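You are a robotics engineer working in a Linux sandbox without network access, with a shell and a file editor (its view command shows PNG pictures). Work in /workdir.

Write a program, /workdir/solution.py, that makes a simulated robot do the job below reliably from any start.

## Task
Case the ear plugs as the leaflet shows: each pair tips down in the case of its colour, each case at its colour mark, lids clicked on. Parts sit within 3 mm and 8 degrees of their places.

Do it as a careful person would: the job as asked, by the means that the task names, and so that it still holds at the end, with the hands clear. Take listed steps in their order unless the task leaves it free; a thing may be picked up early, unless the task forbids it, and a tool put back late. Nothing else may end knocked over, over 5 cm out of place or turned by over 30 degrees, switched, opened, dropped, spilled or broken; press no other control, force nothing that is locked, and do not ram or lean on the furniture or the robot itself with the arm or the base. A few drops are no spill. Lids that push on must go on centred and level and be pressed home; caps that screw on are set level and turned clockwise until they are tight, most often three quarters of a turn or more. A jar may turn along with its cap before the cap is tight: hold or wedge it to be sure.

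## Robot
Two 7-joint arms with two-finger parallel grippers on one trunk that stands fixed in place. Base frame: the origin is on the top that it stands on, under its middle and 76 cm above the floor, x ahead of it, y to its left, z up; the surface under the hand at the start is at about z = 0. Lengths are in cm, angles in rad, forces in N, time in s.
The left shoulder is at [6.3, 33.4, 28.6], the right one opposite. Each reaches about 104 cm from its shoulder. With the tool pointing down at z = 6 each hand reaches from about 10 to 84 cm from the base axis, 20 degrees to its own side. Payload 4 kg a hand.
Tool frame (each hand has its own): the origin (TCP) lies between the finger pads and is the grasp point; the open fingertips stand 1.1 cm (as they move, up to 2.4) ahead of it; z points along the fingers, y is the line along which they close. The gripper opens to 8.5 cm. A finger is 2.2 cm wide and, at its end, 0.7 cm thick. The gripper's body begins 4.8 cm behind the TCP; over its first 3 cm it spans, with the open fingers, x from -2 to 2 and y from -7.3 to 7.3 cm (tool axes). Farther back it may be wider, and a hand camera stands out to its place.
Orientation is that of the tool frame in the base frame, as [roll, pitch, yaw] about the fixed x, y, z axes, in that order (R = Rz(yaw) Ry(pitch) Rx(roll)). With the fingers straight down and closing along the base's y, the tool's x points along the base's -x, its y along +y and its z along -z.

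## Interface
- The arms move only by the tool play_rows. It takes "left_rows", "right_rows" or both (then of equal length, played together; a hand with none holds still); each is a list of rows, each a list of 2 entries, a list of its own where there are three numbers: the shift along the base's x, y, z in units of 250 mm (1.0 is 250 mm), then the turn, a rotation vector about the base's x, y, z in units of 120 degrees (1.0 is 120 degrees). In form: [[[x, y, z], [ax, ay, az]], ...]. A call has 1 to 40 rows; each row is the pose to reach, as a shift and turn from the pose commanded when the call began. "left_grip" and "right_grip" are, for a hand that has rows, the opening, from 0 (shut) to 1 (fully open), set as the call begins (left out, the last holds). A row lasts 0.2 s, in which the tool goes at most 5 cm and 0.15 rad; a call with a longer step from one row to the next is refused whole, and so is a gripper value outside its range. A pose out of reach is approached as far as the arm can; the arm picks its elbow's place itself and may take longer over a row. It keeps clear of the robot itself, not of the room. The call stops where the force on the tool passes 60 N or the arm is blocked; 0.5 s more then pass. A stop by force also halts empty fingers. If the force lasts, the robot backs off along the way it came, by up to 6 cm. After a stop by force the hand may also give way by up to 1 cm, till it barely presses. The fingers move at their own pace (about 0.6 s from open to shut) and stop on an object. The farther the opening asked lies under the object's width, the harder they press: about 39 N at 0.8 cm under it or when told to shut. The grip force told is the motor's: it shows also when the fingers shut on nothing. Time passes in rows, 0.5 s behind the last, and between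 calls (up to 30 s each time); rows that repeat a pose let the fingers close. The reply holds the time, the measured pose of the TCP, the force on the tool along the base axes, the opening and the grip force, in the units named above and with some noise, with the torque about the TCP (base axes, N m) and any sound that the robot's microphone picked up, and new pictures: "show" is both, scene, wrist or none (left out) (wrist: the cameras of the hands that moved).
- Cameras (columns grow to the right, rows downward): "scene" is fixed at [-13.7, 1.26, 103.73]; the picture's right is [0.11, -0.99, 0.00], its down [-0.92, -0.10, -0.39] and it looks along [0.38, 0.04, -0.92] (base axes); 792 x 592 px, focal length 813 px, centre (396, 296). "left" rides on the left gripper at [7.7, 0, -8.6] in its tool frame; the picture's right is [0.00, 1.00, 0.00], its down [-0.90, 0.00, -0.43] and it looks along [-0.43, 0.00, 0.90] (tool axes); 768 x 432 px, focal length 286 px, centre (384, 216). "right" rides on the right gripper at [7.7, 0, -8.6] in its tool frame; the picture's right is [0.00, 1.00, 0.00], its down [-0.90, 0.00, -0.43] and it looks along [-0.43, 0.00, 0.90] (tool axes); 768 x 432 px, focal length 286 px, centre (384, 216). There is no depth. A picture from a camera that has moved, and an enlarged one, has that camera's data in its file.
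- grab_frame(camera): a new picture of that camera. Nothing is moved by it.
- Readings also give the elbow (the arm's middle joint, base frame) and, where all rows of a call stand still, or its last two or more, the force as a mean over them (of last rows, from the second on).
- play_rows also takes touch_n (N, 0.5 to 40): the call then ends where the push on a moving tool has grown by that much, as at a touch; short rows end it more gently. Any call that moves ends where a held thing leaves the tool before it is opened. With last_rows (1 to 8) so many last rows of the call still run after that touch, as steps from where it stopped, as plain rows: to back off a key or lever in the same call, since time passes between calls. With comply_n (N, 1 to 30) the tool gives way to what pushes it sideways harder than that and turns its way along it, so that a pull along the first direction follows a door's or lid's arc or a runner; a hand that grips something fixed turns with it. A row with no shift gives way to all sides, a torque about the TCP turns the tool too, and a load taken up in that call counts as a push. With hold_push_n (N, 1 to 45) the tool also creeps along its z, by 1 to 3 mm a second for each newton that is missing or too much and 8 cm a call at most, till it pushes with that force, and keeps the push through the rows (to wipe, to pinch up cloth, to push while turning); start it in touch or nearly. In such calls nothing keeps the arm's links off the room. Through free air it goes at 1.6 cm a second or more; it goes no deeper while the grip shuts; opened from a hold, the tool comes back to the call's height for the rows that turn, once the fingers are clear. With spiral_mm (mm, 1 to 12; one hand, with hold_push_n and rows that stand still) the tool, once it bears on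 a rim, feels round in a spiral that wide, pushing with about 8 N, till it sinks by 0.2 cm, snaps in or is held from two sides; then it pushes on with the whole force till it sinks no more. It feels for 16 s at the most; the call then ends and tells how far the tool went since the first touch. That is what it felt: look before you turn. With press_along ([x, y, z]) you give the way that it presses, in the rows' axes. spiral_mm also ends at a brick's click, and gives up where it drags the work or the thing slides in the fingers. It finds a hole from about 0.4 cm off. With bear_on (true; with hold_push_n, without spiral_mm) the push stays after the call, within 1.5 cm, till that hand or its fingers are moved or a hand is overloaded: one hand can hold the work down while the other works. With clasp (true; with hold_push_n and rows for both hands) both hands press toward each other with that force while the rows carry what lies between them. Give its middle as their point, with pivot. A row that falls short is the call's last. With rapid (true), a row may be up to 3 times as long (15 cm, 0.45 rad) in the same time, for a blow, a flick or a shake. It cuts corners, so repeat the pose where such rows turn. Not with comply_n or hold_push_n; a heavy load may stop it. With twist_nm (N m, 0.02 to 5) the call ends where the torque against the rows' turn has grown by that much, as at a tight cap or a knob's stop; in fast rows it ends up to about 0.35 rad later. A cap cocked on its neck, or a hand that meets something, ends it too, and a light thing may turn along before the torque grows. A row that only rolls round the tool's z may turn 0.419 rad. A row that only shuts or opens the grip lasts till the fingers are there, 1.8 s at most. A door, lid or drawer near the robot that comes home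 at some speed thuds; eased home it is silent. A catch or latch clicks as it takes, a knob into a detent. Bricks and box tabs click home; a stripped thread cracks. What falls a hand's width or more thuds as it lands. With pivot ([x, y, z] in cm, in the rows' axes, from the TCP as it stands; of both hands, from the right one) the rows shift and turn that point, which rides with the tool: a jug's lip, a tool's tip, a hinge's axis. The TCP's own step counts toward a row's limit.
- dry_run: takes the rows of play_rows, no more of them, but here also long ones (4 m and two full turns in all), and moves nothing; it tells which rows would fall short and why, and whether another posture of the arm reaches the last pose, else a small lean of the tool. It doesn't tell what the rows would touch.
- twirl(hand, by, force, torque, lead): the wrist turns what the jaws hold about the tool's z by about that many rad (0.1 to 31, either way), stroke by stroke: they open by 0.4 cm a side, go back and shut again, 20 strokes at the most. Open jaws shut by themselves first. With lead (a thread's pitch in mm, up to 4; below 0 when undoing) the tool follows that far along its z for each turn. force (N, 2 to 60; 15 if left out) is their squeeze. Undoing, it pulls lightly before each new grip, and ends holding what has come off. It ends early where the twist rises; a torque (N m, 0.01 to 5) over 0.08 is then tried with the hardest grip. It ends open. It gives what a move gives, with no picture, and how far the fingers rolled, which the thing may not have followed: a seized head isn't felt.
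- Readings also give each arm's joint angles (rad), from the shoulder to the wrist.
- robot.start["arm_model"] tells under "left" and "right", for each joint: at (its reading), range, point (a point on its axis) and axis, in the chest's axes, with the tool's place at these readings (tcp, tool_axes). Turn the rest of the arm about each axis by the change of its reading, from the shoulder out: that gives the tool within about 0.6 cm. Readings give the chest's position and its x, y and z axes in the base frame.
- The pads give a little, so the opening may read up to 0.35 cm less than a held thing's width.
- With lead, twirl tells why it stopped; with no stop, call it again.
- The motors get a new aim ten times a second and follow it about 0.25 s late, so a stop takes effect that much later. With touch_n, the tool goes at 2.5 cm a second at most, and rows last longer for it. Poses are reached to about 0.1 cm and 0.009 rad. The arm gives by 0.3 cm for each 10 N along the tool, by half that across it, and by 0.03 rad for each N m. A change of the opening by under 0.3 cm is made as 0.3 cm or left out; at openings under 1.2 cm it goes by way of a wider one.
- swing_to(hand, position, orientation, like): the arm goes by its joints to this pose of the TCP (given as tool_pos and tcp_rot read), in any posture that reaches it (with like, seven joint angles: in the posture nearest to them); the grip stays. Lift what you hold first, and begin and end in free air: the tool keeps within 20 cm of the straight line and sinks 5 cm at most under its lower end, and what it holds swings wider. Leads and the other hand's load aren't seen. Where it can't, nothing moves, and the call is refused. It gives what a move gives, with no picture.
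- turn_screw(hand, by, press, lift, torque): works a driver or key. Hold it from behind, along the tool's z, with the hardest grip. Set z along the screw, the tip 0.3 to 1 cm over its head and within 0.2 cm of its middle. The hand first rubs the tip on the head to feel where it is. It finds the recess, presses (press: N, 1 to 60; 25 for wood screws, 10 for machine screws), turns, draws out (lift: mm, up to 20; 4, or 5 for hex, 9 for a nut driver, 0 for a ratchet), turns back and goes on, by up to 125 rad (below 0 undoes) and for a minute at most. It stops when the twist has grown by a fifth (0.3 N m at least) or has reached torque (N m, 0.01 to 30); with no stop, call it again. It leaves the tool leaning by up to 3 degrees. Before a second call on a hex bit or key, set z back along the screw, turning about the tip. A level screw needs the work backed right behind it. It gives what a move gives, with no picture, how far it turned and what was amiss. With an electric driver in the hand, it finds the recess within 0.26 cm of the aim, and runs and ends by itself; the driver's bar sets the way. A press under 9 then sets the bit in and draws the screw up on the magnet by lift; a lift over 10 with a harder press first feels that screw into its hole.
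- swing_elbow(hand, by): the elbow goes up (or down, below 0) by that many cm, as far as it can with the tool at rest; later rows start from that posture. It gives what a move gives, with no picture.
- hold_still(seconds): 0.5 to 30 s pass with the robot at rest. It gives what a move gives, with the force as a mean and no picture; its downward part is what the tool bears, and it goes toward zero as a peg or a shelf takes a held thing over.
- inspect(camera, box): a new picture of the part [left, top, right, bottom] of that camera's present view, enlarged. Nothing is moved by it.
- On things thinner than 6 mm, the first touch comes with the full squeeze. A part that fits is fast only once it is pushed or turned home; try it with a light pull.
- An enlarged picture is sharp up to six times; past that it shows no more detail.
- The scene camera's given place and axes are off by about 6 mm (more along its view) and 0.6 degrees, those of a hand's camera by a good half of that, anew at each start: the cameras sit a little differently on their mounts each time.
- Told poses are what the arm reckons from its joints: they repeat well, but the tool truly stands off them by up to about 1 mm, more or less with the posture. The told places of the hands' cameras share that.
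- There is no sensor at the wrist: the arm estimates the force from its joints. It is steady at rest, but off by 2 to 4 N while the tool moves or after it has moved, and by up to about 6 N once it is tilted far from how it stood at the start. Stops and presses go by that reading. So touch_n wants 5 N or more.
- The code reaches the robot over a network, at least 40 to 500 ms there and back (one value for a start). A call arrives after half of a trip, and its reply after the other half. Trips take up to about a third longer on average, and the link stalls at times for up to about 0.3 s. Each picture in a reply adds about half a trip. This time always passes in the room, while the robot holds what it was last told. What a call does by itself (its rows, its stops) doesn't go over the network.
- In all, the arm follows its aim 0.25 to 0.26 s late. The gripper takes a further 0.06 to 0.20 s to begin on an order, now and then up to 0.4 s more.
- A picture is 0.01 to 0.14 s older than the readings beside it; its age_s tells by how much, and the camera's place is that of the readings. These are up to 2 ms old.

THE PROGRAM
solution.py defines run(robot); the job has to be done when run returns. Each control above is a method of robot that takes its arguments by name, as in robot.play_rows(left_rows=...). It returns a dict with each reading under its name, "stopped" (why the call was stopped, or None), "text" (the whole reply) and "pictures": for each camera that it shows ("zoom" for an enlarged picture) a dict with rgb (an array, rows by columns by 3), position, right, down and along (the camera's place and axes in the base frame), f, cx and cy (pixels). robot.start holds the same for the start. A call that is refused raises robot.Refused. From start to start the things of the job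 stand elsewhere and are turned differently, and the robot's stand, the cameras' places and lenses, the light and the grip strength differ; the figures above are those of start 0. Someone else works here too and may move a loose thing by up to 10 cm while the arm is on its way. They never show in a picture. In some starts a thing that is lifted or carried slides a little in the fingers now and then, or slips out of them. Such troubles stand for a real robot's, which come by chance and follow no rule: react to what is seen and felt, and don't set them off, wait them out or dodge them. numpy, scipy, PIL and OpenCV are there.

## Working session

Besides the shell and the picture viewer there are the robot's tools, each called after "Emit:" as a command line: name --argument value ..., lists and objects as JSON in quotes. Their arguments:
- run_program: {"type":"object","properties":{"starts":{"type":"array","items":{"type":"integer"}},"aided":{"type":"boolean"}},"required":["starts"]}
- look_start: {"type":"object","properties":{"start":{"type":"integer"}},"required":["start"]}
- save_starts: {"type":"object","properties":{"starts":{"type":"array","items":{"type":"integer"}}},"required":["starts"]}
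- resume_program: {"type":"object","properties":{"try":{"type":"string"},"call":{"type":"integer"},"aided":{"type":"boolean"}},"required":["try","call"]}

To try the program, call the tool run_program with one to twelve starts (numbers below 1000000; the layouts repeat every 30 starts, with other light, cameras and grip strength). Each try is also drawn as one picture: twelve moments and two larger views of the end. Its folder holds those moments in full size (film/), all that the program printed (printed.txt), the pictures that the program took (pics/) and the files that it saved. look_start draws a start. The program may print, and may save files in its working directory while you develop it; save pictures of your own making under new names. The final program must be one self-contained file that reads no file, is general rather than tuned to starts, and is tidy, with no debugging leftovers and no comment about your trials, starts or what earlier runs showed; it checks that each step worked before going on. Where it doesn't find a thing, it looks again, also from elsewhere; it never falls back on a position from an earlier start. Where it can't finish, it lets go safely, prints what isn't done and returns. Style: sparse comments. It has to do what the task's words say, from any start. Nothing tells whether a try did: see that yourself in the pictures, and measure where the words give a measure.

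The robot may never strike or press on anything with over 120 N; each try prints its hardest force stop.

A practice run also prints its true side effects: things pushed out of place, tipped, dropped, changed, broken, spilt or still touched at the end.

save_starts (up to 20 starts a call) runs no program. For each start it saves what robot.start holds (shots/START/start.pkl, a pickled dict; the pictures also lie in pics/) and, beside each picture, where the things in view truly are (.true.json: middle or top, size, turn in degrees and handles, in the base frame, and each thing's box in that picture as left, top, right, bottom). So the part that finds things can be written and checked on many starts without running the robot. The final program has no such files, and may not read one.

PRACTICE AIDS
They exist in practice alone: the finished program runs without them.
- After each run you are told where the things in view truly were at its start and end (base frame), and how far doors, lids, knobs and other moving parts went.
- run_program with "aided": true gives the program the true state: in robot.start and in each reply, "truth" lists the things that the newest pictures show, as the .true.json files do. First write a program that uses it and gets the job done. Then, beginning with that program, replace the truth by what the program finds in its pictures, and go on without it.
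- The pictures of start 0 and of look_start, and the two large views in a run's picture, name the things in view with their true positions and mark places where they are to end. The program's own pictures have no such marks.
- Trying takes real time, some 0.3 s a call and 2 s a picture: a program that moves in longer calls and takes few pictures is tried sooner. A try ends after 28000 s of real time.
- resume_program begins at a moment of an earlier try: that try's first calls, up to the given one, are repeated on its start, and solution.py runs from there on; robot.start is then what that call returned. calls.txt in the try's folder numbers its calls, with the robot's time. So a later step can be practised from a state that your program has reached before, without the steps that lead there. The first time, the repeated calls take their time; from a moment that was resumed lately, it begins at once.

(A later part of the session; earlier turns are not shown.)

```bash
cd /workdir && cat src/d_find.py
```

```text
# ---------------------------------------------------------------- finding things

CELL = 0.15


class Chart:
    """A top view of part of the bench; rows go along x, columns along y."""

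    def __init__(self, x, y):
        self.xy = np.stack(np.meshgrid(np.arange(*x, CELL), np.arange(*y, CELL), indexing="ij"), -1)

    def layer(self, view, z):
        """The view laid on a level plane, and where it shows that plane steeply enough."""
        rgb, seen = view.sample(view.project(np.dstack([self.xy, np.full(self.xy.shape[:2], z)])))
        eye = view.camera[:3, 3]
        return rgb, seen & (norm(self.xy - eye[:2]) < 1.5 * (eye[2] - z))

    def inner(self, margin):
        return np.minimum(self.xy - self.xy[0, 0], self.xy[-1, -1] - self.xy).min(2) > margin

    def covered(self, boxes, margin):
        area = np.zeros(self.xy.shape[:2], np.uint8)
        for B in boxes:
            corners = apply(B, CUBE * (1 + margin / norm(B[:3, :3].T)))[:, :2]
            cv2.fillConvexPoly(area, cv2.convexHull(np.int32((corners - self.xy[0, 0])[:, ::-1] / CELL + 0.5)), 1)
        return area > 0

    def scan(self, image, pattern, radius, yaws):
        """The best match of a pattern at each place, and its turn. A pattern is a list of (weight, area)."""
        r = CELL * np.arange(-int(radius / CELL), int(radius / CELL) + 1)
        x, y = np.meshgrid(r, r, indexing="ij")
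        scores = []
        for a in yaws:
            areas = pattern(x * np.cos(a) + y * np.sin(a), y * np.cos(a) - x * np.sin(a))
            kernel = sum(weight * area / area.sum() for weight, area in areas)
            scores.append(cv2.filter2D(np.float32(image), -1, np.float32(kernel), borderType=cv2.BORDER_CONSTANT))
        return np.max(scores, 0), np.asarray(yaws)[np.argmax(scores, 0)]

    def best(self, scores, yaws, z):
        at = np.unravel_index(np.argmax(scores), scores.shape)
        return pose((*self.xy[at], z), turn(Z * yaws[at])), scores[at]


def rim_distance(u, v, half_u, half_v):
    return np.maximum(abs(u) - half_u, abs(v) - half_v)


def stand_pattern(u, v):
    rim = rim_distance(u, v, 4.2, 13.1)
    mark = np.min([rim_distance(u - MARK_X, v - y, 0.45, 2.5) for y in PLACES], 0)
    return [(1, (rim < 0) & (mark > 0) & ((rim > -0.7) | (mark < 0.4))), (-0.5, mark < 0),
            (-0.5, (rim > 0) & (rim < 1))]


def spot_stand(view, near=None):
    """The stand's rough pose in one view, and a score."""
    if near is None:
        chart, yaws = Chart((8, 52), (-38, 38)), rad(np.arange(-24, 25, 3))
    else:
        chart, yaws = Chart(near[0, 3] + np.array([-11, 11]), near[1, 3] + np.array([-18, 18])), [heading_of(near)]
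    rgb, seen = chart.layer(view, STAND_TOP)
    scores = chart.scan((np.clip(cue(rgb, "wood"), 0, 1) - 0.5) * seen, stand_pattern, 15, yaws)
    return fit(STAND, chart.best(*scores, STAND_TOP)[0], [view], "any", (0.5, 0.3, 0.2), FLAT)[0], scores[0].max()


def calibrate(arm, stand, views):
    """Finds the stand's pose and, the first time, how the hand's camera sits on its mount."""
    mount, give = arm.mount, 1e-3 if arm.calibrated else 1
    stiffness = np.diag(1 / np.square(np.r_[FLAT, np.repeat([0.5, 0.02], 3) * give]))
    spotted = {view: T for view in views for T, score in [spot_stand(view, stand)] if score > 0.45}
    if len(spotted) < 3:
        return stand, 0.0
    for k, reach in enumerate((0.4, 0.4, 0.3, 0.2, 0.15, 0.1, 0.1)):
        parts = []
        for view, near in spotted.items():
            near = stand if k else near
            points, slopes, offsets, strengths, _ = find_edges(STAND, near, view, "any", reach)
            offsets += (slopes * (points - apply(stand @ inv(near), points))).sum(1)
            R, eye = view.camera[:3, :3], view.camera[:3, 3]
            parts.append(np.c_[slopes, np.cross(points - stand[:3, 3], slopes), -slopes @ R,
                               -np.cross(points - eye, slopes) @ R, offsets, strengths])
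        parts = np.vstack(parts)
        back = inv(arm.mount) @ mount
        pull = np.r_[np.zeros(6), back[:3, 3], rotvec(back[:3, :3])]
        tolerance = 5 * reach if k else 8
        step = robust_step(parts[:, :12], parts[:, 12], parts[:, 13], tolerance, stiffness, pull)
        stand = nudged(stand, step[:6], stand[:3, 3])
        arm.mount = arm.mount @ pose(step[6:9], turn(step[9:]))
    return stand, agreement(STAND, stand, list(spotted), "any")


def standing_out(chart, view, z, colour):
    """How much each place of the plane at z has the colour; NaN where it isn't seen."""
    rgb, seen = chart.layer(view, z)
    level = cue(rgb, colour)
    if colour in ("white", "clear") and seen.any():
        steps = 30 if colour == "white" else 8
        coarse = np.where(seen, level, np.median(level[seen]))[::3, ::3]
        ground = cv2.medianBlur(np.uint8(np.clip(coarse * steps, 0, 255)), 25)
        level = level - cv2.resize(ground / np.float32(steps), level.shape[::-1])
    return np.where(seen, level, np.nan)


def hull(chart, views, z, colour):
    """The colour that nearly all views agree on at height z."""
    layers = np.sort([standing_out(chart, view, z, colour) for view in views], 0)
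    count = np.isfinite(layers).sum(0)
    return np.where(count > 1, np.take_along_axis(layers, (np.maximum(count - 1, 0) // 3)[None], 0)[0], 0)


def box_pattern(u, v):
    rim = rim_distance(u, v, 2.7, 1.6)
    return [(1, (rim < 0) & (rim > -0.8)), (-1, (rim > 0.3) & (rim < 1.1))]


def plug_pattern(u, v):
    r = np.hypot(u, v)
    return [(1, r < 0.4), (-1.4, (r > 1.0) & (r < 1.4))]


def leaflet_pattern(u, v):
    strip = (u > 0) & (u < 1)
    return [(1, strip & (abs(v) < 21)), (-0.7, (u < 0) & (u > -1) & (abs(v) < 21)),
            (-0.3, strip & (abs(v) > 21) & (abs(v) < 23))]


def find_leaflet(stand, views):
    """The middle of the leaflet's foot, or None."""
    chart = Chart(stand[0, 3] + np.array([9, 26]), (-50, 55))
    light = np.clip(hull(chart, views, 0.3, "white"), 0, 0.6)
    T, score = chart.best(*chart.scan(light, leaflet_pattern, 24, rad(np.arange(-9, 10, 1.5))), 0)
    return T if score > 0.2 else None


def resting_poses(kind, centre, yaw, tumbled):
    """The ways a thing with its middle about there may stand or lie."""
    if kind == "plug":
        turns = [np.eye(3)] + [turn(Z * a) @ turn(Y * rad(80)) for a in rad(np.arange(0, 360, 40))]
    else:
        sides = [np.zeros(3)] + ([X * np.pi / 2, -X * np.pi / 2] + [X * np.pi] * (kind == "case") if tumbled else [])
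        turns = [turn(Z * (yaw + a)) @ turn(side) for side in sides for a in (0, 0.5, -0.5, np.pi / 2)]
        if tumbled:
            turns += [turn(Z * a) @ turn(Y * np.pi / 2) for a in rad(np.arange(0, 360, 45))]
    return [pose(centre - R[:, 2] * SHAPES[kind].middle, R) for R in turns]


def tidied(thing):
    """A plug's turn about its own axis can't be seen; it is chosen so that a lying plug's y is level."""
    if thing.kind == "plug":
        axis = thing.pose[:3, 2]
        twist = np.arctan2(axis[1], axis[0]) if thing.tilt > rad(45) else 0
        thing.pose = pose(thing.pose[:3, 3], turn(swing(Z, axis)) @ turn(Z * twist))
    return thing


def settled(thing, views):
    """Refits a thing as resting in the usual way, and keeps that if it fits about as well."""
    floors = np.array([0, BOARD_TOP, STAND_TOP])
    lying = thing.kind == "plug" and rad(65) < thing.tilt < rad(100)
    if lying:
        rise = min(floors + 0.6 - thing.centre[2], key=abs)
        step = np.r_[0, 0, rise, unit(np.cross(Z, thing.pose[:3, 2])) * (rad(80) - thing.tilt)]
        play = (3, 3, 1e-3, 5e-3, 5e-3, 1)
    elif thing.tilt < rad(7):
        step, play = np.r_[0, 0, 0, swing(thing.pose[:3, 2], Z)], (3, 3, 3, 1e-4, 1e-4, 1)
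    else:
        return tidied(thing)
    refit = partial(fit, thing.shape, views=views, colour=thing.colour, reaches=(0.3, 0.15, 0.1, 0.07))
    T, score = refit(nudged(thing.pose, step, thing.centre), play=play)
    if score > thing.score - (0.08 if lying else 0.03):
        for depth in [] if lying else floors - T[2, 3]:
            if 0 < depth < 0.35:
                T = refit(shifted(T, Z * depth), play=FLAT)[0]
        thing.pose, thing.score = T, max(score, thing.score)
    return tidied(thing)


def recognise(kind, colour, centre, yaw, views, tumbled=False):
    """The thing that fits the views best near a place."""
    best = Thing(kind, colour, pose(centre))
    reaches = (0.6, 0.4, 0.25, 0.15, 0.1) if kind == "plug" else (0.9, 0.6, 0.4, 0.25, 0.15, 0.1)
    for start in resting_poses(kind, centre, yaw, tumbled):
        found = Thing(kind, colour, *fit(SHAPES[kind], start, views, colour, reaches))
        if kind != "plug" and found.tilt > rad(45):
            found.score -= 0.1
        if found.score > best.score and norm(found.centre - centre) < 2.2:
            best = found
        if best.score > 0.85:
            break
    return settled(best, views)


def search(kind, colour, count, chart, views, floors, tumbled):
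    """Up to count things of one kind and colour, the best first. Floors are pairs of a height and an area."""
    pattern, radius, yaws = (plug_pattern, 1.5, [0]) if kind == "plug" else (box_pattern, 5, rad(np.arange(0, 180, 12)))
    levels = {"case": (1.7,), "plug": (0.6, 1.4, 2.2), "lid": (2.2,)}[kind]
    heights, allowed = zip(*[(floor + z, area) for floor, area in floors for z in levels])
    scans = []
    for z in heights:
        level = hull(chart, views, z, colour)
        level = np.clip(np.minimum(level, 4.2 - level) if kind == "lid" else level, 0, 1)
        scans.append(chart.scan(level, pattern, radius, yaws))
    scores, turns = np.moveaxis(np.array(scans), 1, 0)
    scores *= allowed & chart.inner(2)
    found = []
    for _ in range(count + 7):
        k, i, j = np.unravel_index(np.argmax(scores), scores.shape)
        if scores[k, i, j] < 0.25 or sum(thing.score > 0.7 for thing in found) >= count:
            break
        centre = np.r_[chart.xy[i, j], heights[k]]
        thing = recognise(kind, colour, centre, turns[k, i, j], [v for v in views if v.shows(centre)], tumbled)
        scores[:, norm(chart.xy - centre[:2]) < 0.65 * radius] = 0
        if thing.score > 0.45 and all(norm(thing.centre - other.centre) > 0.6 * radius for other in found):
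            found.append(thing)
            scores[:, chart.covered(thing.boxes, 0.3)] = 0
    return sorted(found, key=lambda thing: -thing.score)[:count]


def measure(thing, views):
    """The thing as close views show it."""
    T, score = fit(thing.shape, thing.pose, views, thing.colour, (0.6, 0.4, 0.25, 0.15, 0.1, 0.07))
    best = settled(Thing(thing.kind, thing.colour, T, score), views)
    if best.score < 0.7:
        other = recognise(thing.kind, thing.colour, thing.centre, heading_of(thing.pose), views, True)
        best = max(best, other, key=lambda found: found.score)
    return best


def measure_held(thing, T, view):
    """The pose of a thing between the fingers, where it may have slid down or turned on the pads."""
    closing = view.tool[:3, 1]
    up = unit(Z - closing * closing[2])
    axes = np.c_[np.cross(closing, up), closing, up]
    centre = apply(T, Z * thing.shape.middle)
    reaches = (0.4, 0.25, 0.15, 0.1, 0.07)
    best, slid = (fit(thing.shape, shifted(T, -up * slide), [view], thing.colour, reaches,
                      (0.003, 0.05, 0.5, 1e-4, 1e-3, 1e-4), axes) for slide in (0, 0.5))
    best = slid if slid[1] > max(0.4, best[1] + 0.05) else best
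    if best[1] < 0.7 and thing.kind != "plug":
        for a in (0, 0.25, -0.25, 0.6, -0.6):
            start = nudged(best[0] if a == 0 else T, np.r_[0, 0, 0, closing * a], centre + up * 0.5)
            found = fit(thing.shape, start, [view], thing.colour, (0.6, *reaches), (0.3, 0.05, 0.5, 1e-4, 0.2, 1e-4), axes)
            best = found if found[1] > best[1] + 0.12 else best
    return best[0]
```

```bash
cd /workdir && cat src/e_arm.py src/f_plan.py
```

```text
# ---------------------------------------------------------------- arms

WRIST = 31.3


class Arm:
    def __init__(self, robot, name):
        self.robot, self.name = robot, name
        self.side = 1 if name == "left" else -1
        self.shoulder = np.add(robot.start["arm_model"][name]["point"][1], robot.start["chest position"])
        self.mount = np.eye(4)
        self.calibrated = self.parked = self.clicked = False
        self.read(robot.start)
        self.aim = self.pose
        self.lens = robot.start["pictures"][name]
        self.camera = inv(self.pose) @ camera_pose(self.lens)

    def read(self, reply):
        self.reply = reply
        R = Rotation.from_euler("xyz", reply[self.name + "_tcp_rot"]).as_matrix()
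        self.pose = pose(reply[self.name + "_tool_pos"], R)
        self.opening = reply[self.name + "_grip_width"]
        self.roll = reply[self.name + "_joint angles"][6]
        self.clicked |= any(sound in str(reply.get("heard")) for sound in ("snap", "click"))

    def look(self, at=None, height=7.0):
        """A new view; given a point, it is enlarged to about that many cm round it."""
        if at is None:
            reply = self.robot.grab_frame(camera=self.name)
        else:
            q = apply(inv(self.pose @ self.camera @ self.mount), at)
            size = np.array(self.lens["rgb"].shape[1::-1])
            half = size * np.clip(height * self.lens["f"] / q[2] / size[1], 1 / 5, 1) / 2
            middle = np.clip(q[:2] / q[2] * self.lens["f"] + size / 2, half, size - half)
            reply = self.robot.inspect(camera=self.name, box=[int(v) for v in (*(middle - half), *(middle + half))])
        return View(next(iter(reply["pictures"].values())), self)

    def bearing(self, p):
        return np.arctan2(p[1] - self.shoulder[1], p[0] - self.shoulder[0])

    def split(self, T, roll=0.0):
        """Position, heading and lean of a pose. The heading is wound as the last joint allows."""
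        lean = swing(-Z, T[:3, 2])
        heading = heading_of(turn(-lean) @ T[:3, :3] @ DOWN)
        middle = self.bearing(T[:3, 3] - WRIST * T[:3, 2]) - np.pi - self.side * roll
        heading += 2 * np.pi * np.round((middle - heading) / (2 * np.pi))
        return np.r_[T[:3, 3], heading, lean]

    def strain(self, T):
        """0 well inside the arm's reach, 1 and more at its limits."""
        wrist = T[:3, 3] - WRIST * T[:3, 2]
        stretch = norm(wrist - self.shoulder)
        roll = abs(self.split(T)[3] + np.pi - self.bearing(wrist))
        return max(0, (stretch - 67) / 5.5, (31 - stretch) / 5.5, (roll - rad(145)) / rad(22))

    def path(self, poses, step=4.0, turn_step=0.12):
        """Poses, a row apart, from the present aim through the given ones."""
        rows, a = [], self.split(self.aim, self.roll)
        for T in poses:
            d = self.split(T) - a
            if norm(d[:3]) < 12 and abs(abs(d[3]) - 2 * np.pi) < 0.3:
                d[3] -= np.sign(d[3]) * 2 * np.pi
            n = int(np.ceil(max(norm(d[:3]) / step, (abs(d[3]) + norm(d[4:])) / turn_step, 1)))
            for k in range(1, n + 1):
                q = a + d * k / n
                rows.append(pose(q[:3], turn(q[4:]) @ tool_axes(q[3])))
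            a = a + d
        return rows

    def rows(self, poses):
        rows, last = [], np.zeros(3)
        for T in poses:
            v = rotvec(T[:3, :3] @ self.aim[:3, :3].T)
            last = min(v, v - 2 * np.pi * unit(v), key=lambda w: norm(w - last))
            rows.append([((T[:3, 3] - self.aim[:3, 3]) / 25).tolist(), (last / rad(120)).tolist()])
        return {self.name + "_rows": rows}

    def reaches(self, *poses):
        try:
            return "fall short" not in self.robot.dry_run(**self.rows(self.path(poses, 30, 1.0)[:40]))["text"]
        except self.robot.Refused:
            return False

    def play(self, poses, opening=None, **options):
        """Plays one call; false if it was stopped or fell short."""
        if opening is not None:
            options[self.name + "_grip"] = float(np.clip(opening / FULL_OPENING, 0, 1))
        try:
            self.read(self.robot.play_rows(**self.rows(poses), **options))
        except self.robot.Refused as refusal:
            raise Failed(f"a move was refused: {refusal}")
        arrived = not self.reply["stopped"] and "short by" not in self.reply["text"]
        if "row's line" in self.reply["text"]:
            way = unit(poses[-1][:3, 3] - self.aim[:3, 3])
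            self.aim = shifted(poses[-1], way * (way @ (self.pose - poses[-1])[:3, 3]))
        else:
            self.aim = poses[-1] if arrived and "hold_push_n" not in options else self.pose
        return arrived

    def attempt(self, *poses, step=4.0, opening=None, **options):
        rows = self.path(poses, step)
        rows += rows[-1:]
        while rows:
            turns = [norm(rotvec(T[:3, :3] @ self.aim[:3, :3].T)) for T in rows[:40]]
            n = next((k for k, a in enumerate(turns) if a > 2.9), len(turns))
            if not self.play(rows[:n], opening, **options):
                return False
            rows, opening = rows[n:], None
        return True

    def move(self, *poses, **options):
        """Moves in free air. The aim is kept from drifting off the pose that the arm tells."""
        if not self.attempt(*poses, **options):
            raise Failed(f"the {self.name} arm didn't get there: {self.reply['stopped'] or 'out of reach'}")
        off = (self.pose - self.aim)[:3, 3]
        self.aim = shifted(self.aim, off * (1 if norm(off) > 0.3 else 0.25))

    def grip(self, opening):
        self.play([self.aim], opening)

    def feel_in(self, force):
        """Feels round for the opening that the held thing bears on, and pushes it in."""
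        self.play([self.aim] * 3, hold_push_n=force, spiral_mm=3, press_along=[0, 0, -1])

    def press(self, force):
        self.attempt(shifted(self.aim, -Z * force / 13), step=0.2, touch_n=force)
        self.attempt(shifted(self.aim, Z * (self.pose - self.aim)[2, 3]))

    def arc(self, start, end):
        return [pose(np.r_[self.shoulder[:2], 51] + turn(Z * a) @ X * 31, tool_axes(a - 0.75 * np.pi))
                for a in np.linspace(start, end, 6)]

    def park(self):
        """Swings the hand high up and out to its own side, out of the other arm's way."""
        if not self.parked:
            self.move(shifted(self.aim, Z * max(0, 30 - self.aim[2, 3])),
                      *self.arc(self.bearing(self.aim[:3, 3]), self.side * np.pi / 2))
            self.parked = True

    def unpark(self, toward):
        if self.parked:
            self.parked = False
            self.move(*self.arc(self.side * np.pi / 2, self.bearing(toward)))


# ---------------------------------------------------------------- grasps and clearance

FAR = 2.5
HOVER = 3.5
WIDTH_OF_STEM = 0.55


def grown(boxes, margin):
    boxes = np.array(boxes).reshape(-1, 4, 4)
    boxes[:, :3, :3] *= 1 + margin / np.linalg.norm(boxes[:, :3, :3], axis=1, keepdims=True)
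    return boxes


def gaps(A, B):
    """For each box of B, how far at least it is from all boxes of A, up to FAR. Below 0 they overlap."""
    A = np.reshape(A, (-1, 4, 4))
    apart = A[:, None, :3, 3] - B[:, :3, 3]
    i, j = np.nonzero((abs(apart) - abs(A[:, None, :3, :3]).sum(3) - abs(B[:, :3, :3]).sum(2)).max(2) < FAR)
    edges = np.concatenate([A[i, :3, :3], B[j, :3, :3]], 2)
    sides = unit(edges.transpose(0, 2, 1))
    axes = np.concatenate([sides, np.cross(sides[:, :3, None], sides[:, None, 3:]).reshape(-1, 9, 3)], 1)
    along = abs(axes @ apart[i, j, :, None])[..., 0] - abs(axes @ edges).sum(2)
    least = np.full(len(B), FAR)
    np.minimum.at(least, j, ((along - 1e-4) / (norm(axes) + 1e-9)).max(1))
    return least


def gripper(opening):
    return np.concatenate([fingers(opening), HAND])


def lowest(boxes):
    return np.min(boxes[:, 2, 3] - abs(boxes[:, 2, :3]).sum(1))


def backed_off(T, by):
    """The pose drawn back upward, square to the line along which the fingers close."""
    return shifted(T, by * unit(Z - T[:3, 1] * T[2, 1]))


def resting_at(spot, shape, T):
    """The pose shifted so that the shape's middle is over the spot and its lowest point just off it."""
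    foot = apply(T, np.vstack(shape.pieces))[:, 2].min()
    return shifted(T, spot - np.r_[apply(T, Z * shape.middle)[:2], foot - 0.05])


def crowding(T, width, opening, obstacles):
    """How tight it is for the hand to come down to a pose and shut there; infinite if it would touch."""
    swept = [backed_off(T, by) @ gripper(opening) for by in (0, 1.5, HOVER, 7)]
    swept += [T @ fingers(w) for w in (width, (width + opening) / 2)]
    room = gaps(np.concatenate(swept), obstacles)
    return np.sum(np.maximum(0, 1 - room / 0.8) ** 2) if room.min() > 0 else np.inf


@dataclass
class Grasp:
    """The tool's pose in a thing's frame, once the shutting fingers have turned the thing by twist.

    Only some grasps let the thing be put in its place.
    """
    pose: np.ndarray
    twist: np.ndarray
    width: float
    cost: float
    seats: bool


def grasps(thing):
    up = thing.pose[2, :3]
    found = []

    def add(tip, closing, approach, width, cost, seats, twist=0.0):
        tilt = angle(-approach, up)
        if tilt < rad(62) and abs(closing @ up) < 0.6:
            T = pose(tip - approach * fingertip(width), np.c_[np.cross(closing, approach), closing, approach])
            turned = nudged(np.eye(4), np.r_[0, 0, 0, up * twist], Z * thing.shape.middle)
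            found.append(Grasp(T, turned, width, cost + 2 * abs(twist) + (tilt / rad(50)) ** 2, seats))

    leans = rad(np.arange(-60, 61, 10))
    standing = thing.tilt < rad(45)
    if thing.kind == "plug":
        sides, twists, asides = [(Y, 1.2), (-Y, 1.2)], rad((0, 20, -20, 35, -35)), (0, 0.4, -0.4, 0.8, -0.8)
        turns = np.arange(0, 360, 15) if standing else (90, 270, 80, 100, 260, 280)
        shifts = (0, 0.35, -0.35) if standing else (0, 0.25, -0.25, 0.5, -0.5, 0.75, -0.75)
        for a, lean, aside, higher in itertools.product(rad(turns), leans[1:-1], shifts, (0, 0.25)):
            closing = turn(Z * a) @ X
            approach = turn(closing * lean) @ -Z
            tip = Z * (max(1.9, 1.7 + 0.56 * np.tan(abs(lean))) + higher) + aside * np.cross(closing, approach)
            cost = (lean / rad(45)) ** 2 + abs(aside) + 4 * higher + 2 * abs(closing @ up)
            add(tip, closing, approach, WIDTH_OF_STEM, cost, True)
    else:
        sides, twists, asides = [(Y, 3.2), (-Y, 3.2), (X, 5.4), (-X, 5.4)], (0,), (0,)
        for (closing, width), lean, aside, higher in itertools.product(sides if standing else [], leans[2:-2],
                                                                       (0, 1, -1), (0, 0.35)):
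            height = (0.9 if thing.kind == "case" else 0.55) + higher + 1.1 * np.sin(abs(lean))
            tip = Z * height + np.cross(closing, Z) * aside * (1.0 if width < 4 else 0.4)
            cost = (lean / rad(35)) ** 2 + 0.8 * abs(aside) + 6 * higher
            add(tip, closing, turn(closing * lean) @ -Z, width, cost, width < 4)
    for (closing, width), lean, aside, twist in itertools.product([] if standing else sides, leans, asides, twists):
        approach = turn(closing * lean) @ unit(closing * (closing @ up) - up)
        tip = Z * thing.shape.middle + 0.25 * approach + aside * np.cross(closing, approach)
        add(tip, closing, approach, width, abs(aside), False, twist)
    return sorted(found, key=lambda grasp: grasp.cost)


@dataclass
class Plan:
    cost: float
    arm: Arm
    thing: Thing
    grasp: Grasp
    opening: float
    goal: np.ndarray

    @property
    def pick(self):
        return self.thing.pose @ self.grasp.twist @ self.grasp.pose


def plans(thing, goals, obstacles, arms, reluctance):
    """Ways to move a thing to one of the (pose, cost) pairs that goals gives for a grasp."""
    found = []
    for grasp in grasps(thing):
        if len({id(plan.grasp) for plan in found}) > 8 and grasp.cost + 0.6 > min(plan.cost for plan in found):
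            break
        pick, options = thing.pose @ grasp.twist @ grasp.pose, goals(grasp)
        able = [arm for arm in arms if options and max(arm.strain(pick), arm.strain(backed_off(pick, 7))) < 1]
        if not able:
            continue
        tight, opening = min((crowding(pick, grasp.width, grasp.width + slack, obstacles) + extra, grasp.width + slack)
                             for slack, extra in ((1.5, 0), (0.8, 0.6)))
        for goal, extra in options if tight < np.inf else []:
            place = goal @ grasp.pose
            cost = grasp.cost + tight + extra + crowding(place, grasp.width, grasp.width + 1, obstacles)
            for arm in able if cost < np.inf else []:
                strains = np.array([arm.strain(pick), arm.strain(place), arm.strain(shifted(place, Z * HOVER))])
                travel = abs(arm.split(pick)[3] - arm.split(place)[3]) / 15
                if strains.max() < 1:
                    found.append(Plan(cost + reluctance(arm, pick) + strains @ strains + travel,
                                      arm, thing, grasp, opening, goal))
    return found
```

```bash
cd /workdir && cat src/g_job.py
```

```text
# ---------------------------------------------------------------- the job

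@dataclass(eq=False)
class Step:
    """One part to put in its place. The place is given in the stand's frame."""
    kind: str
    colour: str
    case: str
    place: np.ndarray
    done: bool = False

    @property
    def name(self):
        return f"{self.colour} {self.kind}"


class Job:
    def __init__(self, robot):
        self.arms = [Arm(robot, "right"), Arm(robot, "left")]
        self.arm = self.stand = self.board = self.leaflet = None
        self.steps, self.loose, self.failures = [], [], []
        self.held = self.held_pose = self.held_width = None
        self.stands = {}
        self.surveys = {arm: 0 for arm in self.arms}
        self.last_seen = {}

    # ---- what stands where

    def placed(self):
        return [Thing(step.kind, step.colour, self.stand @ step.place) for step in self.steps if step.done]

    def columns(self, top):
        return [pose((*arm.shoulder[:2], 0)) @ B for arm in self.arms for B in drum(4.8, (0, top))]

    def obstacles(self, spared=None, margin=0.12):
        """Everything the hand must keep off. What lies beyond the board's surroundings counts as taken."""
        boxes = [box((-99, 199), (-199, 199), (-9, 0)), *grown(self.columns(34) + [MAST], 0.3)]
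        if self.board is not None:
            beyond = self.board @ BEYOND
            boxes += [*(beyond if spared is None else beyond[gaps(spared.boxes, beyond) > 1]),
                      *self.board @ np.array(BOARD.boxes), self.stand @ STAND.boxes[0]]
            boxes += [B for thing in self.loose + self.placed() if thing is not spared for B in thing.boxes]
        if self.leaflet is not None:
            boxes += [*grown(self.leaflet @ LEAFLET.boxes[0], 0.4)]
        return grown(boxes, margin)

    # ---- getting about

    def load(self):
        return np.zeros((0, 4, 4)) if self.held is None else self.held_pose @ np.array(self.held.shape.boxes)

    def ways_out(self, T, body, level):
        """Lists of poses that lead from a pose to the air over the stand, where the hand may straighten up."""
        x, y = self.stand[:2, 3]
        ways = [[T]]
        for span in (10, 99):
            over = pose((x, np.clip(T[1, 3], y - span, y + span), T[2, 3]), T[:3, :3])
            straight = pose(over[:3, 3], tool_axes(self.arm.split(T)[3]))
            ways += [[T, over], [T, over, shifted(straight, Z * (level - lowest(straight @ body)))]]
        return ways

    def travel(self, target, opening=None, spared=None):
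        """Goes to a pose in free air by the shortest of some ways, if need be through the air over the stand."""
        arm, obstacles = self.arm, self.obstacles(spared)
        body = np.concatenate([gripper(arm.opening), gripper(opening or arm.opening), self.load()])
        routes = []
        for level in (7.5, 11, 16) if self.held is None else (4.9, 5.6, 6.8, 7.5, 11, 16):
            ends = [shifted(T, Z * max(0, level - lowest(T @ body))) for T in (arm.aim, target)]
            for out, back in itertools.product(*(self.ways_out(T, body, level) for T in ends)):
                route = [*out, *back[::-1], target]
                routes.append((3 * level + len(route) + norm(np.diff([T[:3, 3] for T in route], axis=0)).sum(), route))

        def free(route):
            way = arm.path(route, 2.0)[len(arm.path(route[:1], 2.0)):]
            wanted = np.minimum(0.6, gaps([T @ body for T in (route[0], target)], obstacles) - 0.05)
            return (gaps([T @ body for T in way], obstacles) > wanted).all()

        for route in itertools.islice(filter(free, (route for _, route in sorted(routes, key=lambda r: r[0]))), 30):
            if arm.reaches(*route):
                return arm.move(*route, step=4.0 if self.held is None else 3.0, opening=opening)
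        raise Failed("there is no free way")

    def over_stand(self, x, y, z, heading, lean=0):
        return pose((self.stand[0, 3] + x, self.stand[1, 3] + y, z), tool_axes(rad(heading), rad(lean)))

    def use(self, arm):
        """Makes this arm the one at work, with the other parked."""
        if arm is not self.arm:
            self.put_arm_away()
            arm.unpark(self.stand[:3, 3])
            self.arm = arm
            arm.move(self.over_stand(1, 0, 30, 90 * arm.side))
        if arm not in self.stands:
            self.calibrate()
        self.stand = self.stands[arm]

    def put_arm_away(self):
        if not self.arm.parked:
            self.travel(self.over_stand(1, 0, 24, 90 * self.arm.side), FULL_OPENING)
            self.arm.park()

    # ---- looking

    def find_stand(self):
        arm = self.arm
        for x, y in ((27, 0), (27, -12), (27, 12), (34, 0), (22, 0)):
            high = pose((x, y, max(24, arm.aim[2, 3])), tool_axes(arm.side * np.pi / 2, rad(10)))
            arm.move(shifted(arm.aim, Z * (high[2, 3] - arm.aim[2, 3])), high, opening=FULL_OPENING)
            arm.move(shifted(high, Z * (24 - high[2, 3])))
            stand, score = spot_stand(arm.look())
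            if score > 0.55:
                self.stand = stand
                return
        raise Failed("the stand isn't in sight")

    def calibrate(self):
        arm, home = self.arm, 90 * self.arm.side
        for height in (9.5, 11.5, 13):
            views = []
            for x, y, z, heading, lean in ((6, 8, 23, -home, 0), (0, -4, height, -home, 0), (1, 0, height + 3, 180, 0),
                                           (0, -6, height, home, 0), (2, 5, height, home, 0), (6, -4, 16, home, 25)):
                T = self.over_stand(x, y * arm.side, z, heading, lean)
                if arm.reaches(T):
                    arm.move(T, opening=FULL_OPENING)
                    views.append(arm.look().without([B for thing in self.placed() for B in thing.boxes], 0.5))
            stand, score = calibrate(arm, self.stand, views)
            if score > 0.6:
                self.stand = self.stands[arm] = stand
                arm.calibrated = True
                return views
            arm.mount = arm.mount if arm.calibrated else np.eye(4)
            self.find_stand()
        raise Failed("the hand's camera doesn't make out the stand")

    def list_steps(self, views):
        """The leaflet's order: cases, then the pairs of plugs, then the lids. The marks tell the places."""
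        strength = np.zeros((4, 4))
        for view, (k, y) in itertools.product(views, enumerate(PLACES)):
            rgb, seen = view.sample(view.project([apply(self.stand, [(MARK_X, y + d, 0) for d in (-1, 0, 1)])]))
            strength[k, :3] += [np.sum(cue(rgb, colour) * seen) for colour in COLOURS[:3]]
        order = max(itertools.permutations(range(4)), key=lambda order: strength[order, range(4)].sum())
        seats = {colour: pose((POCKET_X, PLACES[k], -POCKET_DEPTH), turn(Z * np.pi / 2))
                 for colour, k in zip(COLOURS, order)}
        self.steps = [Step("case", c, c, seats[c]) for c in COLOURS]
        self.steps += [Step("plug", c, c, seats[c] @ pose((x, 0, PLUG_SEAT))) for c in COLOURS for x in (HOLE_X, -HOLE_X)]
        self.steps += [Step("lid", "clear", c, seats[c] @ pose(Z * LID_SEAT)) for c in COLOURS]

    def survey(self, arm):
        """Looks over the half of the bench across from this arm, from other places each time."""
        self.use(arm)
        turn_no, views = self.surveys[arm], []
        self.surveys[arm] += 1
        for k in range(-2, 6):
            T = self.over_stand(-3 if (k + turn_no) % 2 else 7, -arm.side * (7.5 * k - 2 + 3 * (turn_no % 3)),
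                                (16, 18, 14)[turn_no % 3], 90 * arm.side, 25)
            if arm.strain(T) < 1 and arm.reaches(T):
                arm.move(T) if views else self.travel(T, FULL_OPENING)
                views.append(arm.look())
        if self.board is None:
            self.board = fit(BOARD, self.stand @ pose((3.2, 0, BOARD_TOP - STAND_TOP)), views, "any", (1, 0.6, 0.3), FLAT)[0]
        if self.leaflet is None:
            self.leaflet = find_leaflet(self.stand, views)
        self.take_stock(views, np.sort(self.stand[1, 3] + arm.side * np.array([14, -52])))

    def take_stock(self, views, span):
        chart = Chart((7, self.stand[0, 3] + 27), span)
        screens = self.columns(18) + ([] if self.leaflet is None else [self.leaflet @ LEAFLET.boxes[0]])
        over_stand = chart.covered([self.stand @ STAND.boxes[0]], 1)
        floors = [(0, ~chart.covered(screens, 0.2)), (2.3, over_stand), (3.9, over_stand)]
        views = [view.without(screens, 0.3) for view in views]
        marks = {step.colour: [self.stand @ box((MARK_X - 0.45, MARK_X + 0.45), step.place[1, 3] + np.array([-2.5, 2.5]),
                                               (-0.01, 0.01))] for step in self.steps[:4]}
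        found, placed = [], self.placed()
        for kind, colour in dict.fromkeys((step.kind, step.colour) for step in self.steps):
            count = sum(not step.done for step in self.steps if (step.kind, step.colour) == (kind, colour))
            if count:
                lost = f"{colour} {kind}" in self.last_seen
                alike = (colour,) if kind != "lid" else ("white", "clear")
                known = [B for thing in found + placed if thing.colour in alike for B in thing.boxes]
                if kind != "case":
                    known += marks.get(colour, marks["white"] if lost else [self.stand @ STAND.boxes[0]])
                found += search(kind, colour, count, chart, [view.without(known, 0.25) for view in views],
                                floors if lost else floors[:1], lost)
        for thing in self.loose:
            showing = [view for view in views if view.shows(thing.centre)]
            if all(norm(thing.centre - other.centre) > 1.2 for other in found) and (
                    len(showing) < 2 or thing.score > 0.6 and measure(thing, showing).score > 0.5):
                found.append(thing)
        self.loose = found

    def candidates(self, step):
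        """The loose things that would do for a step. Looks for them while some are unaccounted for."""
        def known(least):
            return [thing for thing in self.loose if thing.name == step.name and thing.score > least]

        hint = self.last_seen.get(step.name)
        wanted = sum(other.name == step.name and not other.done for other in self.steps)
        order = sorted(self.arms, key=lambda arm: self.surveys[arm] if hint is None
                       else arm.side * (hint[1] - self.stand[1, 3]))
        for k, arm in enumerate(order * 3):
            if (len(known(0.5)) >= wanted if k < 2 else known(0.6 if k < 4 else 0)):
                break
            self.survey(arm)
        if not known(0):
            raise Missing(f"no {step.name} is in sight")
        return known(0.6) or known(0)

    def lose(self, thing, why):
        self.last_seen[thing.name] = thing.centre
        self.loose = [other for other in self.loose if other is not thing]
        raise Failed(f"the {thing.name} {why}")

    # ---- choosing a way

    def seat_goals(self, step, grasp):
        if not grasp.seats:
            return []
        seat = self.stand @ step.place
        if step.kind != "plug":
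            return [(seat @ pose(R=turn(Z * a)), 0) for a in (0, np.pi)]
        pads = lowest(grasp.pose @ fingers(grasp.width)[:2])
        drop = max(0.25, 2.05 - pads)
        closing = np.arctan2(grasp.pose[1, 1], grasp.pose[0, 1])
        return [(seat @ pose(Z * drop, turn(Z * (a - closing))), drop + 0.5 * abs(np.cos(a)))
                for a in rad((90, 270, 45, 135, 225, 315, 0, 180)) if drop < 1.15]

    def spare_goals(self, thing, spots, grasp):
        """Poses on a free spot of the board, the thing turned a quarter toward upright if it had tumbled."""
        up, closing = thing.pose[2, :3], grasp.pose[:3, 1]
        if thing.kind == "plug":
            ups = [] if grasp.seats and thing.tilt > rad(45) else [up]
        else:
            ups = [Z] if up[2] > -0.7 else [np.cross(closing, Z), np.cross(Z, closing)]
        goals = []
        for up, spot, a in itertools.product(ups, spots, rad((0, 90, 180, 270))):
            R = turn(swing(up, Z))
            T = resting_at(spot, thing.shape, pose(R=turn(Z * (a - heading_of(R @ grasp.pose[:3, :3]))) @ R))
            tilt = angle(T[:3, :3] @ grasp.pose[:3, 2], -Z)
            if tilt < rad(62) and abs(up @ closing) < 0.2:
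                goals.append((T, (tilt / rad(50)) ** 2 + abs(up[0]) * (thing.kind != "plug")))
        return goals

    def free_spots(self, thing):
        obstacles = self.obstacles(thing)
        spots = [apply(self.board, (x, y, 0)) for x in (-7, -3, 1, 5) for y in range(-30, 31, 3)]
        room = [gaps(pose(spot) @ box((-2.5, 2.5), (-2.5, 2.5), (FAR, FAR + 1)), obstacles).min() for spot in spots]
        return [spots[k] for k in np.argsort(np.round(np.negative(room), 1) + 0.01 * norm(spots - self.stand[:3, 3]))[:3]]

    def reluctance(self, arm, pick):
        """The cost of changing arms, and of trying again much the same as has failed."""
        changes = [inv(pick) @ plan.pick for plan in self.failures if plan.arm is arm]
        return 1.5 * (arm is not self.arm) + sum(norm(T[:3, 3]) < 3 and norm(rotvec(T[:3, :3])) < 0.5 for T in changes)

    def leads_on(self, step, plan, known):
        """Whether a plug that is put aside can be seated from there."""
        key = tuple(plan.goal[:3, 2:].round(1).flat)
        if step.kind == "plug" and key not in known:
            there = tidied(Thing(step.kind, step.colour, plan.goal))
            ways = plans(there, partial(self.seat_goals, step), self.obstacles(plan.thing), self.arms, lambda *_: 0)
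            known[key] = len({id(way.grasp) for way in ways}) > 3
        return known.get(key, True)

    def choose(self, step, aside_first):
        """The best plan that an arm can carry out, and whether it ends in the step's place."""
        things = self.candidates(step)
        for direct in (not aside_first, aside_first):
            options, stand, known = [], self.stand, {}
            for thing in things:
                spots = [] if direct else self.free_spots(thing)
                goals = partial(self.seat_goals, step) if direct else partial(self.spare_goals, thing, spots)
                options += plans(thing, goals, self.obstacles(thing), self.arms, self.reluctance)
            options.sort(key=lambda plan: plan.cost - 2 * plan.thing.score)
            for arm in dict.fromkeys(plan.arm for plan in options):
                own = (plan for plan in options if plan.arm is arm and (direct or self.leads_on(step, plan, known)))
                out_of_reach = []
                for plan in itertools.islice((plan for plan in own if id(plan.grasp) not in out_of_reach), 20):
                    self.use(arm)
                    pick, place = ([backed_off(T, by) for by in (7, 0, 7)] for T in (plan.pick, plan.goal @ plan.grasp.pose))
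                    if not arm.reaches(shifted(arm.aim, Z * 5), *pick):
                        out_of_reach.append(id(plan.grasp))
                    elif arm.reaches(shifted(arm.aim, Z * 5), *pick, *place):
                        plan.goal = self.stand @ inv(stand) @ plan.goal
                        return plan, direct
        self.lose(things[0], "can't be got at")

    # ---- handling

    def clear_pose(self, centre, offsets, spared=None):
        """The pose shifted by the offset that leaves most room and is in reach, else the pose itself."""
        body = np.concatenate([gripper(self.arm.opening), self.load()])
        obstacles = self.obstacles(spared)
        options = [(min(1.5, gaps(T @ body, obstacles).min()), T) for T in map(partial(shifted, centre), offsets)]
        return next((T for room, T in sorted(options, key=lambda option: -option[0]) if room > 0.5
                     and self.arm.strain(T) < 0.9 and self.arm.reaches(shifted(self.arm.aim, Z * 5), T)), centre)

    def line_up(self, plan):
        """Hovers over the thing and measures it from there; false if the plan no longer fits."""
        arm, thing = self.arm, plan.thing
        aside = 3.5 * unit(np.cross(plan.pick[:3, 1], Z))
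        self.travel(self.clear_pose(backed_off(plan.pick, 7), (aside, -aside), thing), plan.opening, thing)
        views = [arm.look(thing.centre, 9)]
        if thing.score < 0.6 and measure(thing, views).score < 0.6:
            self.lose(thing, "isn't where it seemed to be")
        arm.move(backed_off(plan.pick, HOVER))
        views.append(arm.look(thing.centre, 8))
        seen = measure(thing, views)
        if agreement(thing.shape, seen.pose, views[1:], thing.colour) < 0.3:
            self.lose(thing, "isn't where it was")
        planned = plan.pick
        thing.pose, thing.score = seen.pose, seen.score
        change = inv(planned) @ plan.pick
        return (norm(change[:3, 3]) < 1.2 and norm(rotvec(change[:3, :3])) < rad(14)
                and crowding(plan.pick, plan.grasp.width, plan.opening, self.obstacles(thing, 0.03)) < np.inf)

    def take(self, plan):
        arm, thing, pick = self.arm, plan.thing, plan.pick
        arm.move(backed_off(pick, HOVER - 0.5))
        arm.attempt(backed_off(pick, 0.6), pick, step=0.45, touch_n=8)
        if norm(arm.pose[:3, 3] - pick[:3, 3]) < 0.3:
            arm.grip(0)
        if abs(arm.opening - plan.grasp.width) > 0.2 + 0.07 * plan.grasp.width:
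            arm.grip(plan.opening)
            arm.move(backed_off(arm.aim, HOVER + 1), step=1.5)
            self.lose(thing, "wasn't caught")
        self.loose.remove(thing)
        self.held, self.held_pose, self.held_width = thing, inv(plan.grasp.pose), plan.grasp.width
        self.held_pose[[0, 2], 3] = (inv(arm.pose) @ thing.pose @ plan.grasp.twist)[[0, 2], 3]
        arm.move(shifted(arm.aim, Z * HOVER), step=1.5)

    def check_hold(self):
        """Measures how the thing sits between the fingers by now."""
        arm, thing = self.arm, self.held
        if not self.holding():
            raise Failed(f"the {thing.name} slipped out")
        T = arm.pose @ self.held_pose
        view = arm.look(apply(T, Z * thing.shape.middle), 5 if thing.kind == "plug" else 8)
        self.held_pose = inv(arm.pose) @ measure_held(thing, T, view)

    def check_stand(self):
        """Makes sure that the stand hasn't been moved, as far as it is in sight."""
        screens = [B for thing in self.placed() for B in thing.boxes] + list(self.arm.pose @ self.load())
        view = self.arm.look().without(screens, 0.2)
        if find_edges(STAND, self.stand, view, "any", 0.1)[4] > 0.25:
            stand, score = fit(STAND, self.stand, [view], "any", (0.35, 0.2, 0.12, 0.1), (1, 1, 1e-3, 1e-4, 1e-4, 0.01))
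            if score < 0.4 or norm(stand[:3, 3] - self.stand[:3, 3]) > 0.3:
                self.stands = {}
                raise Failed("the stand has moved")

    def holding(self):
        return self.held is not None and self.arm.opening > 0.35 * self.held_width

    def height_over(self, T):
        return (self.arm.pose @ self.held_pose - T)[2, 3]

    def lower(self, T, past):
        """Lowers the held thing to a pose and a little past it, feeling for a touch."""
        arm, place = self.arm, T @ inv(self.held_pose)
        arm.move(shifted(place, Z * HOVER), step=2.0)
        if arm.attempt(shifted(place, Z * 1.0), step=0.5, touch_n=8):
            arm.attempt(shifted(place, -Z * past), step=0.2, touch_n=8)

    def let_go(self):
        arm, thing = self.arm, self.held
        self.held = None
        arm.grip(arm.opening + 1)
        arm.move(shifted(arm.aim, Z * (HOVER + 0.5)), step=1.5)
        return thing

    def send_home(self, kind, goal, feel):
        """Lowers the held thing into its place, or so far that it will drop in; false if it doesn't get there."""
        arm = self.arm
        arm.clicked = False
        self.lower(goal, {"case": 0.15, "plug": 0.0, "lid": 0.3}[kind])
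        if kind != "lid":
            return self.height_over(goal) < (0.7 if kind == "plug" else 1.2)
        for force in (30, 40):
            if not arm.clicked and self.height_over(goal) < 0.8:
                arm.press(force)
            if feel and not arm.clicked and 0.25 < self.height_over(goal) < 0.8:
                arm.feel_in(force)
                self.stands = {}
        return arm.clicked

    def put_in(self, step, plan):
        arm = self.arm
        for again in (False, True):
            above = shifted(plan.goal @ inv(self.held_pose), Z * HOVER)
            self.travel(self.clear_pose(above, (-7.7 * X, 5.5 * X)))
            self.check_hold()
            self.check_stand()
            if self.send_home(step.kind, plan.goal, again):
                break
            arm.move(shifted(arm.aim, Z * HOVER), step=1.5)
        else:
            self.stands = {}
            raise Failed(f"the {self.held.name} doesn't go home")
        thing = self.let_go()
        thing.pose = plan.goal
        step.done = step.kind == "lid" or self.sits(step)
        if not step.done:
            self.lose(thing, "doesn't sit right")

    def sits(self, step):
        """Whether the camera sees a case or plug in its place. A case that has lodged is taken up again."""
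        seat = self.stand @ step.place
        view = self.arm.look(apply(seat, Z * (STEM if step.kind == "plug" else CASE).middle), 7)
        if step.kind == "plug":
            T, score = fit(STEM, seat, [view], "any", (0.25, 0.15, 0.1, 0.07), (0.3, 0.3, 1e-3, 1e-4, 1e-4, 0.05))
            return score > 0.7 and norm(T[:3, 3] - seat[:3, 3]) < 0.35
        case = Thing("case", step.colour, *fit(CASE_TOP, seat, [view], step.colour, (0.6, 0.4, 0.25, 0.15, 0.1, 0.07),
                                               (0.5, 0.5, 0.5, 0.2, 0.2, 0.05)))
        if case.score > 0.55 and (case.tilt > rad(5) or case.pose[2, 3] > seat[2, 3] + 0.35):
            inward = case.pose[:3, 2] if case.tilt > rad(7) else seat[:3, 3] - case.pose[:3, 3]
            step.place = inv(self.stand) @ shifted(seat, 0.13 * unit(inward * (1, 1, 0)))
            self.loose.append(case)
            raise Failed(f"the {case.name} lodged on the pocket's rim")
        return case.score > 0.55

    def sits_after_all(self, step):
        """Has a fresh look at the place of a case or plug that went missing close to it."""
        seat, hint = self.stand @ step.place, self.last_seen.get(step.name)
        if step.kind == "lid" or hint is None or norm(hint[:2] - seat[:2, 3]) > 4:
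            return False
        self.stands = {}
        self.use(self.arm)
        poses = [pose(apply(self.stand @ step.place, Z * 8.5), tool_axes(rad(heading), rad(lean)))
                 for heading in (90 * self.arm.side, -90 * self.arm.side, 180) for lean in (0, 15)]
        self.travel(min(poses, key=self.arm.strain), 3.0)
        return self.sits(step)

    def put_aside(self, goal):
        self.travel(shifted(goal @ inv(self.held_pose), Z * HOVER))
        self.check_hold()
        self.lower(goal, 0.15)
        thing = self.let_go()
        thing.pose = goal
        self.loose.append(tidied(thing))

    def recover(self):
        """Empties the hand, setting down what it holds, and raises it."""
        arm, thing = self.arm, self.held
        if self.holding():
            T = arm.pose @ self.held_pose
            for goal in [resting_at(spot, thing.shape, T) for spot in self.free_spots(thing)] + [thing.pose]:
                with contextlib.suppress(Failed):
                    if self.holding():
                        self.put_aside(goal)
        if self.held is not None:
            if self.holding():
                arm.attempt(shifted(arm.aim, -Z * arm.aim[2, 3]), step=0.5, touch_n=7)
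            self.last_seen[thing.name], self.held = arm.pose[:3, 3], None
            arm.grip(arm.opening + 1)
        if not arm.parked:
            arm.attempt(shifted(arm.aim, Z * max(0, 12 - arm.aim[2, 3])), step=2.0)

    def carry_out(self, step):
        self.failures, plan = [], None
        for attempt in range(12):
            try:
                if plan is not None and self.sits_after_all(step):
                    step.done = True
                    return
                plan = None
                plan, direct = self.choose(step, aside_first=len(self.failures) > 1 and attempt % 4 == 3)
                if self.line_up(plan):
                    self.take(plan)
                    self.put_in(step, plan) if direct else self.put_aside(plan.goal)
            except Failed as failure:
                print(f"{step.case} {step.kind}: {failure}")
                self.failures += [] if plan is None else [plan]
                self.recover()
                if isinstance(failure, Missing):
                    return
            if step.done:
                return

    def work(self):
        self.arms[1].park()
        self.find_stand()
        self.list_steps(self.calibrate())
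        self.survey(self.arm)
        for k, step in enumerate(self.steps):
            if k and step.kind != self.steps[k - 1].kind:
                self.stands = {}
            if all(other.done for other in self.steps[:k] if other.case == step.case and other.kind != step.kind):
                self.carry_out(step)
        self.put_arm_away()


def run(robot):
    job = Job(robot)
    try:
        job.work()
    except Failed as failure:
        print(f"Stopped: {failure}.")
    undone = [f"{step.case} {step.kind}" for step in job.steps if not step.done]
    print("Not done: " + (", ".join(undone) or "everything") if undone or not job.steps else "All done.")
```

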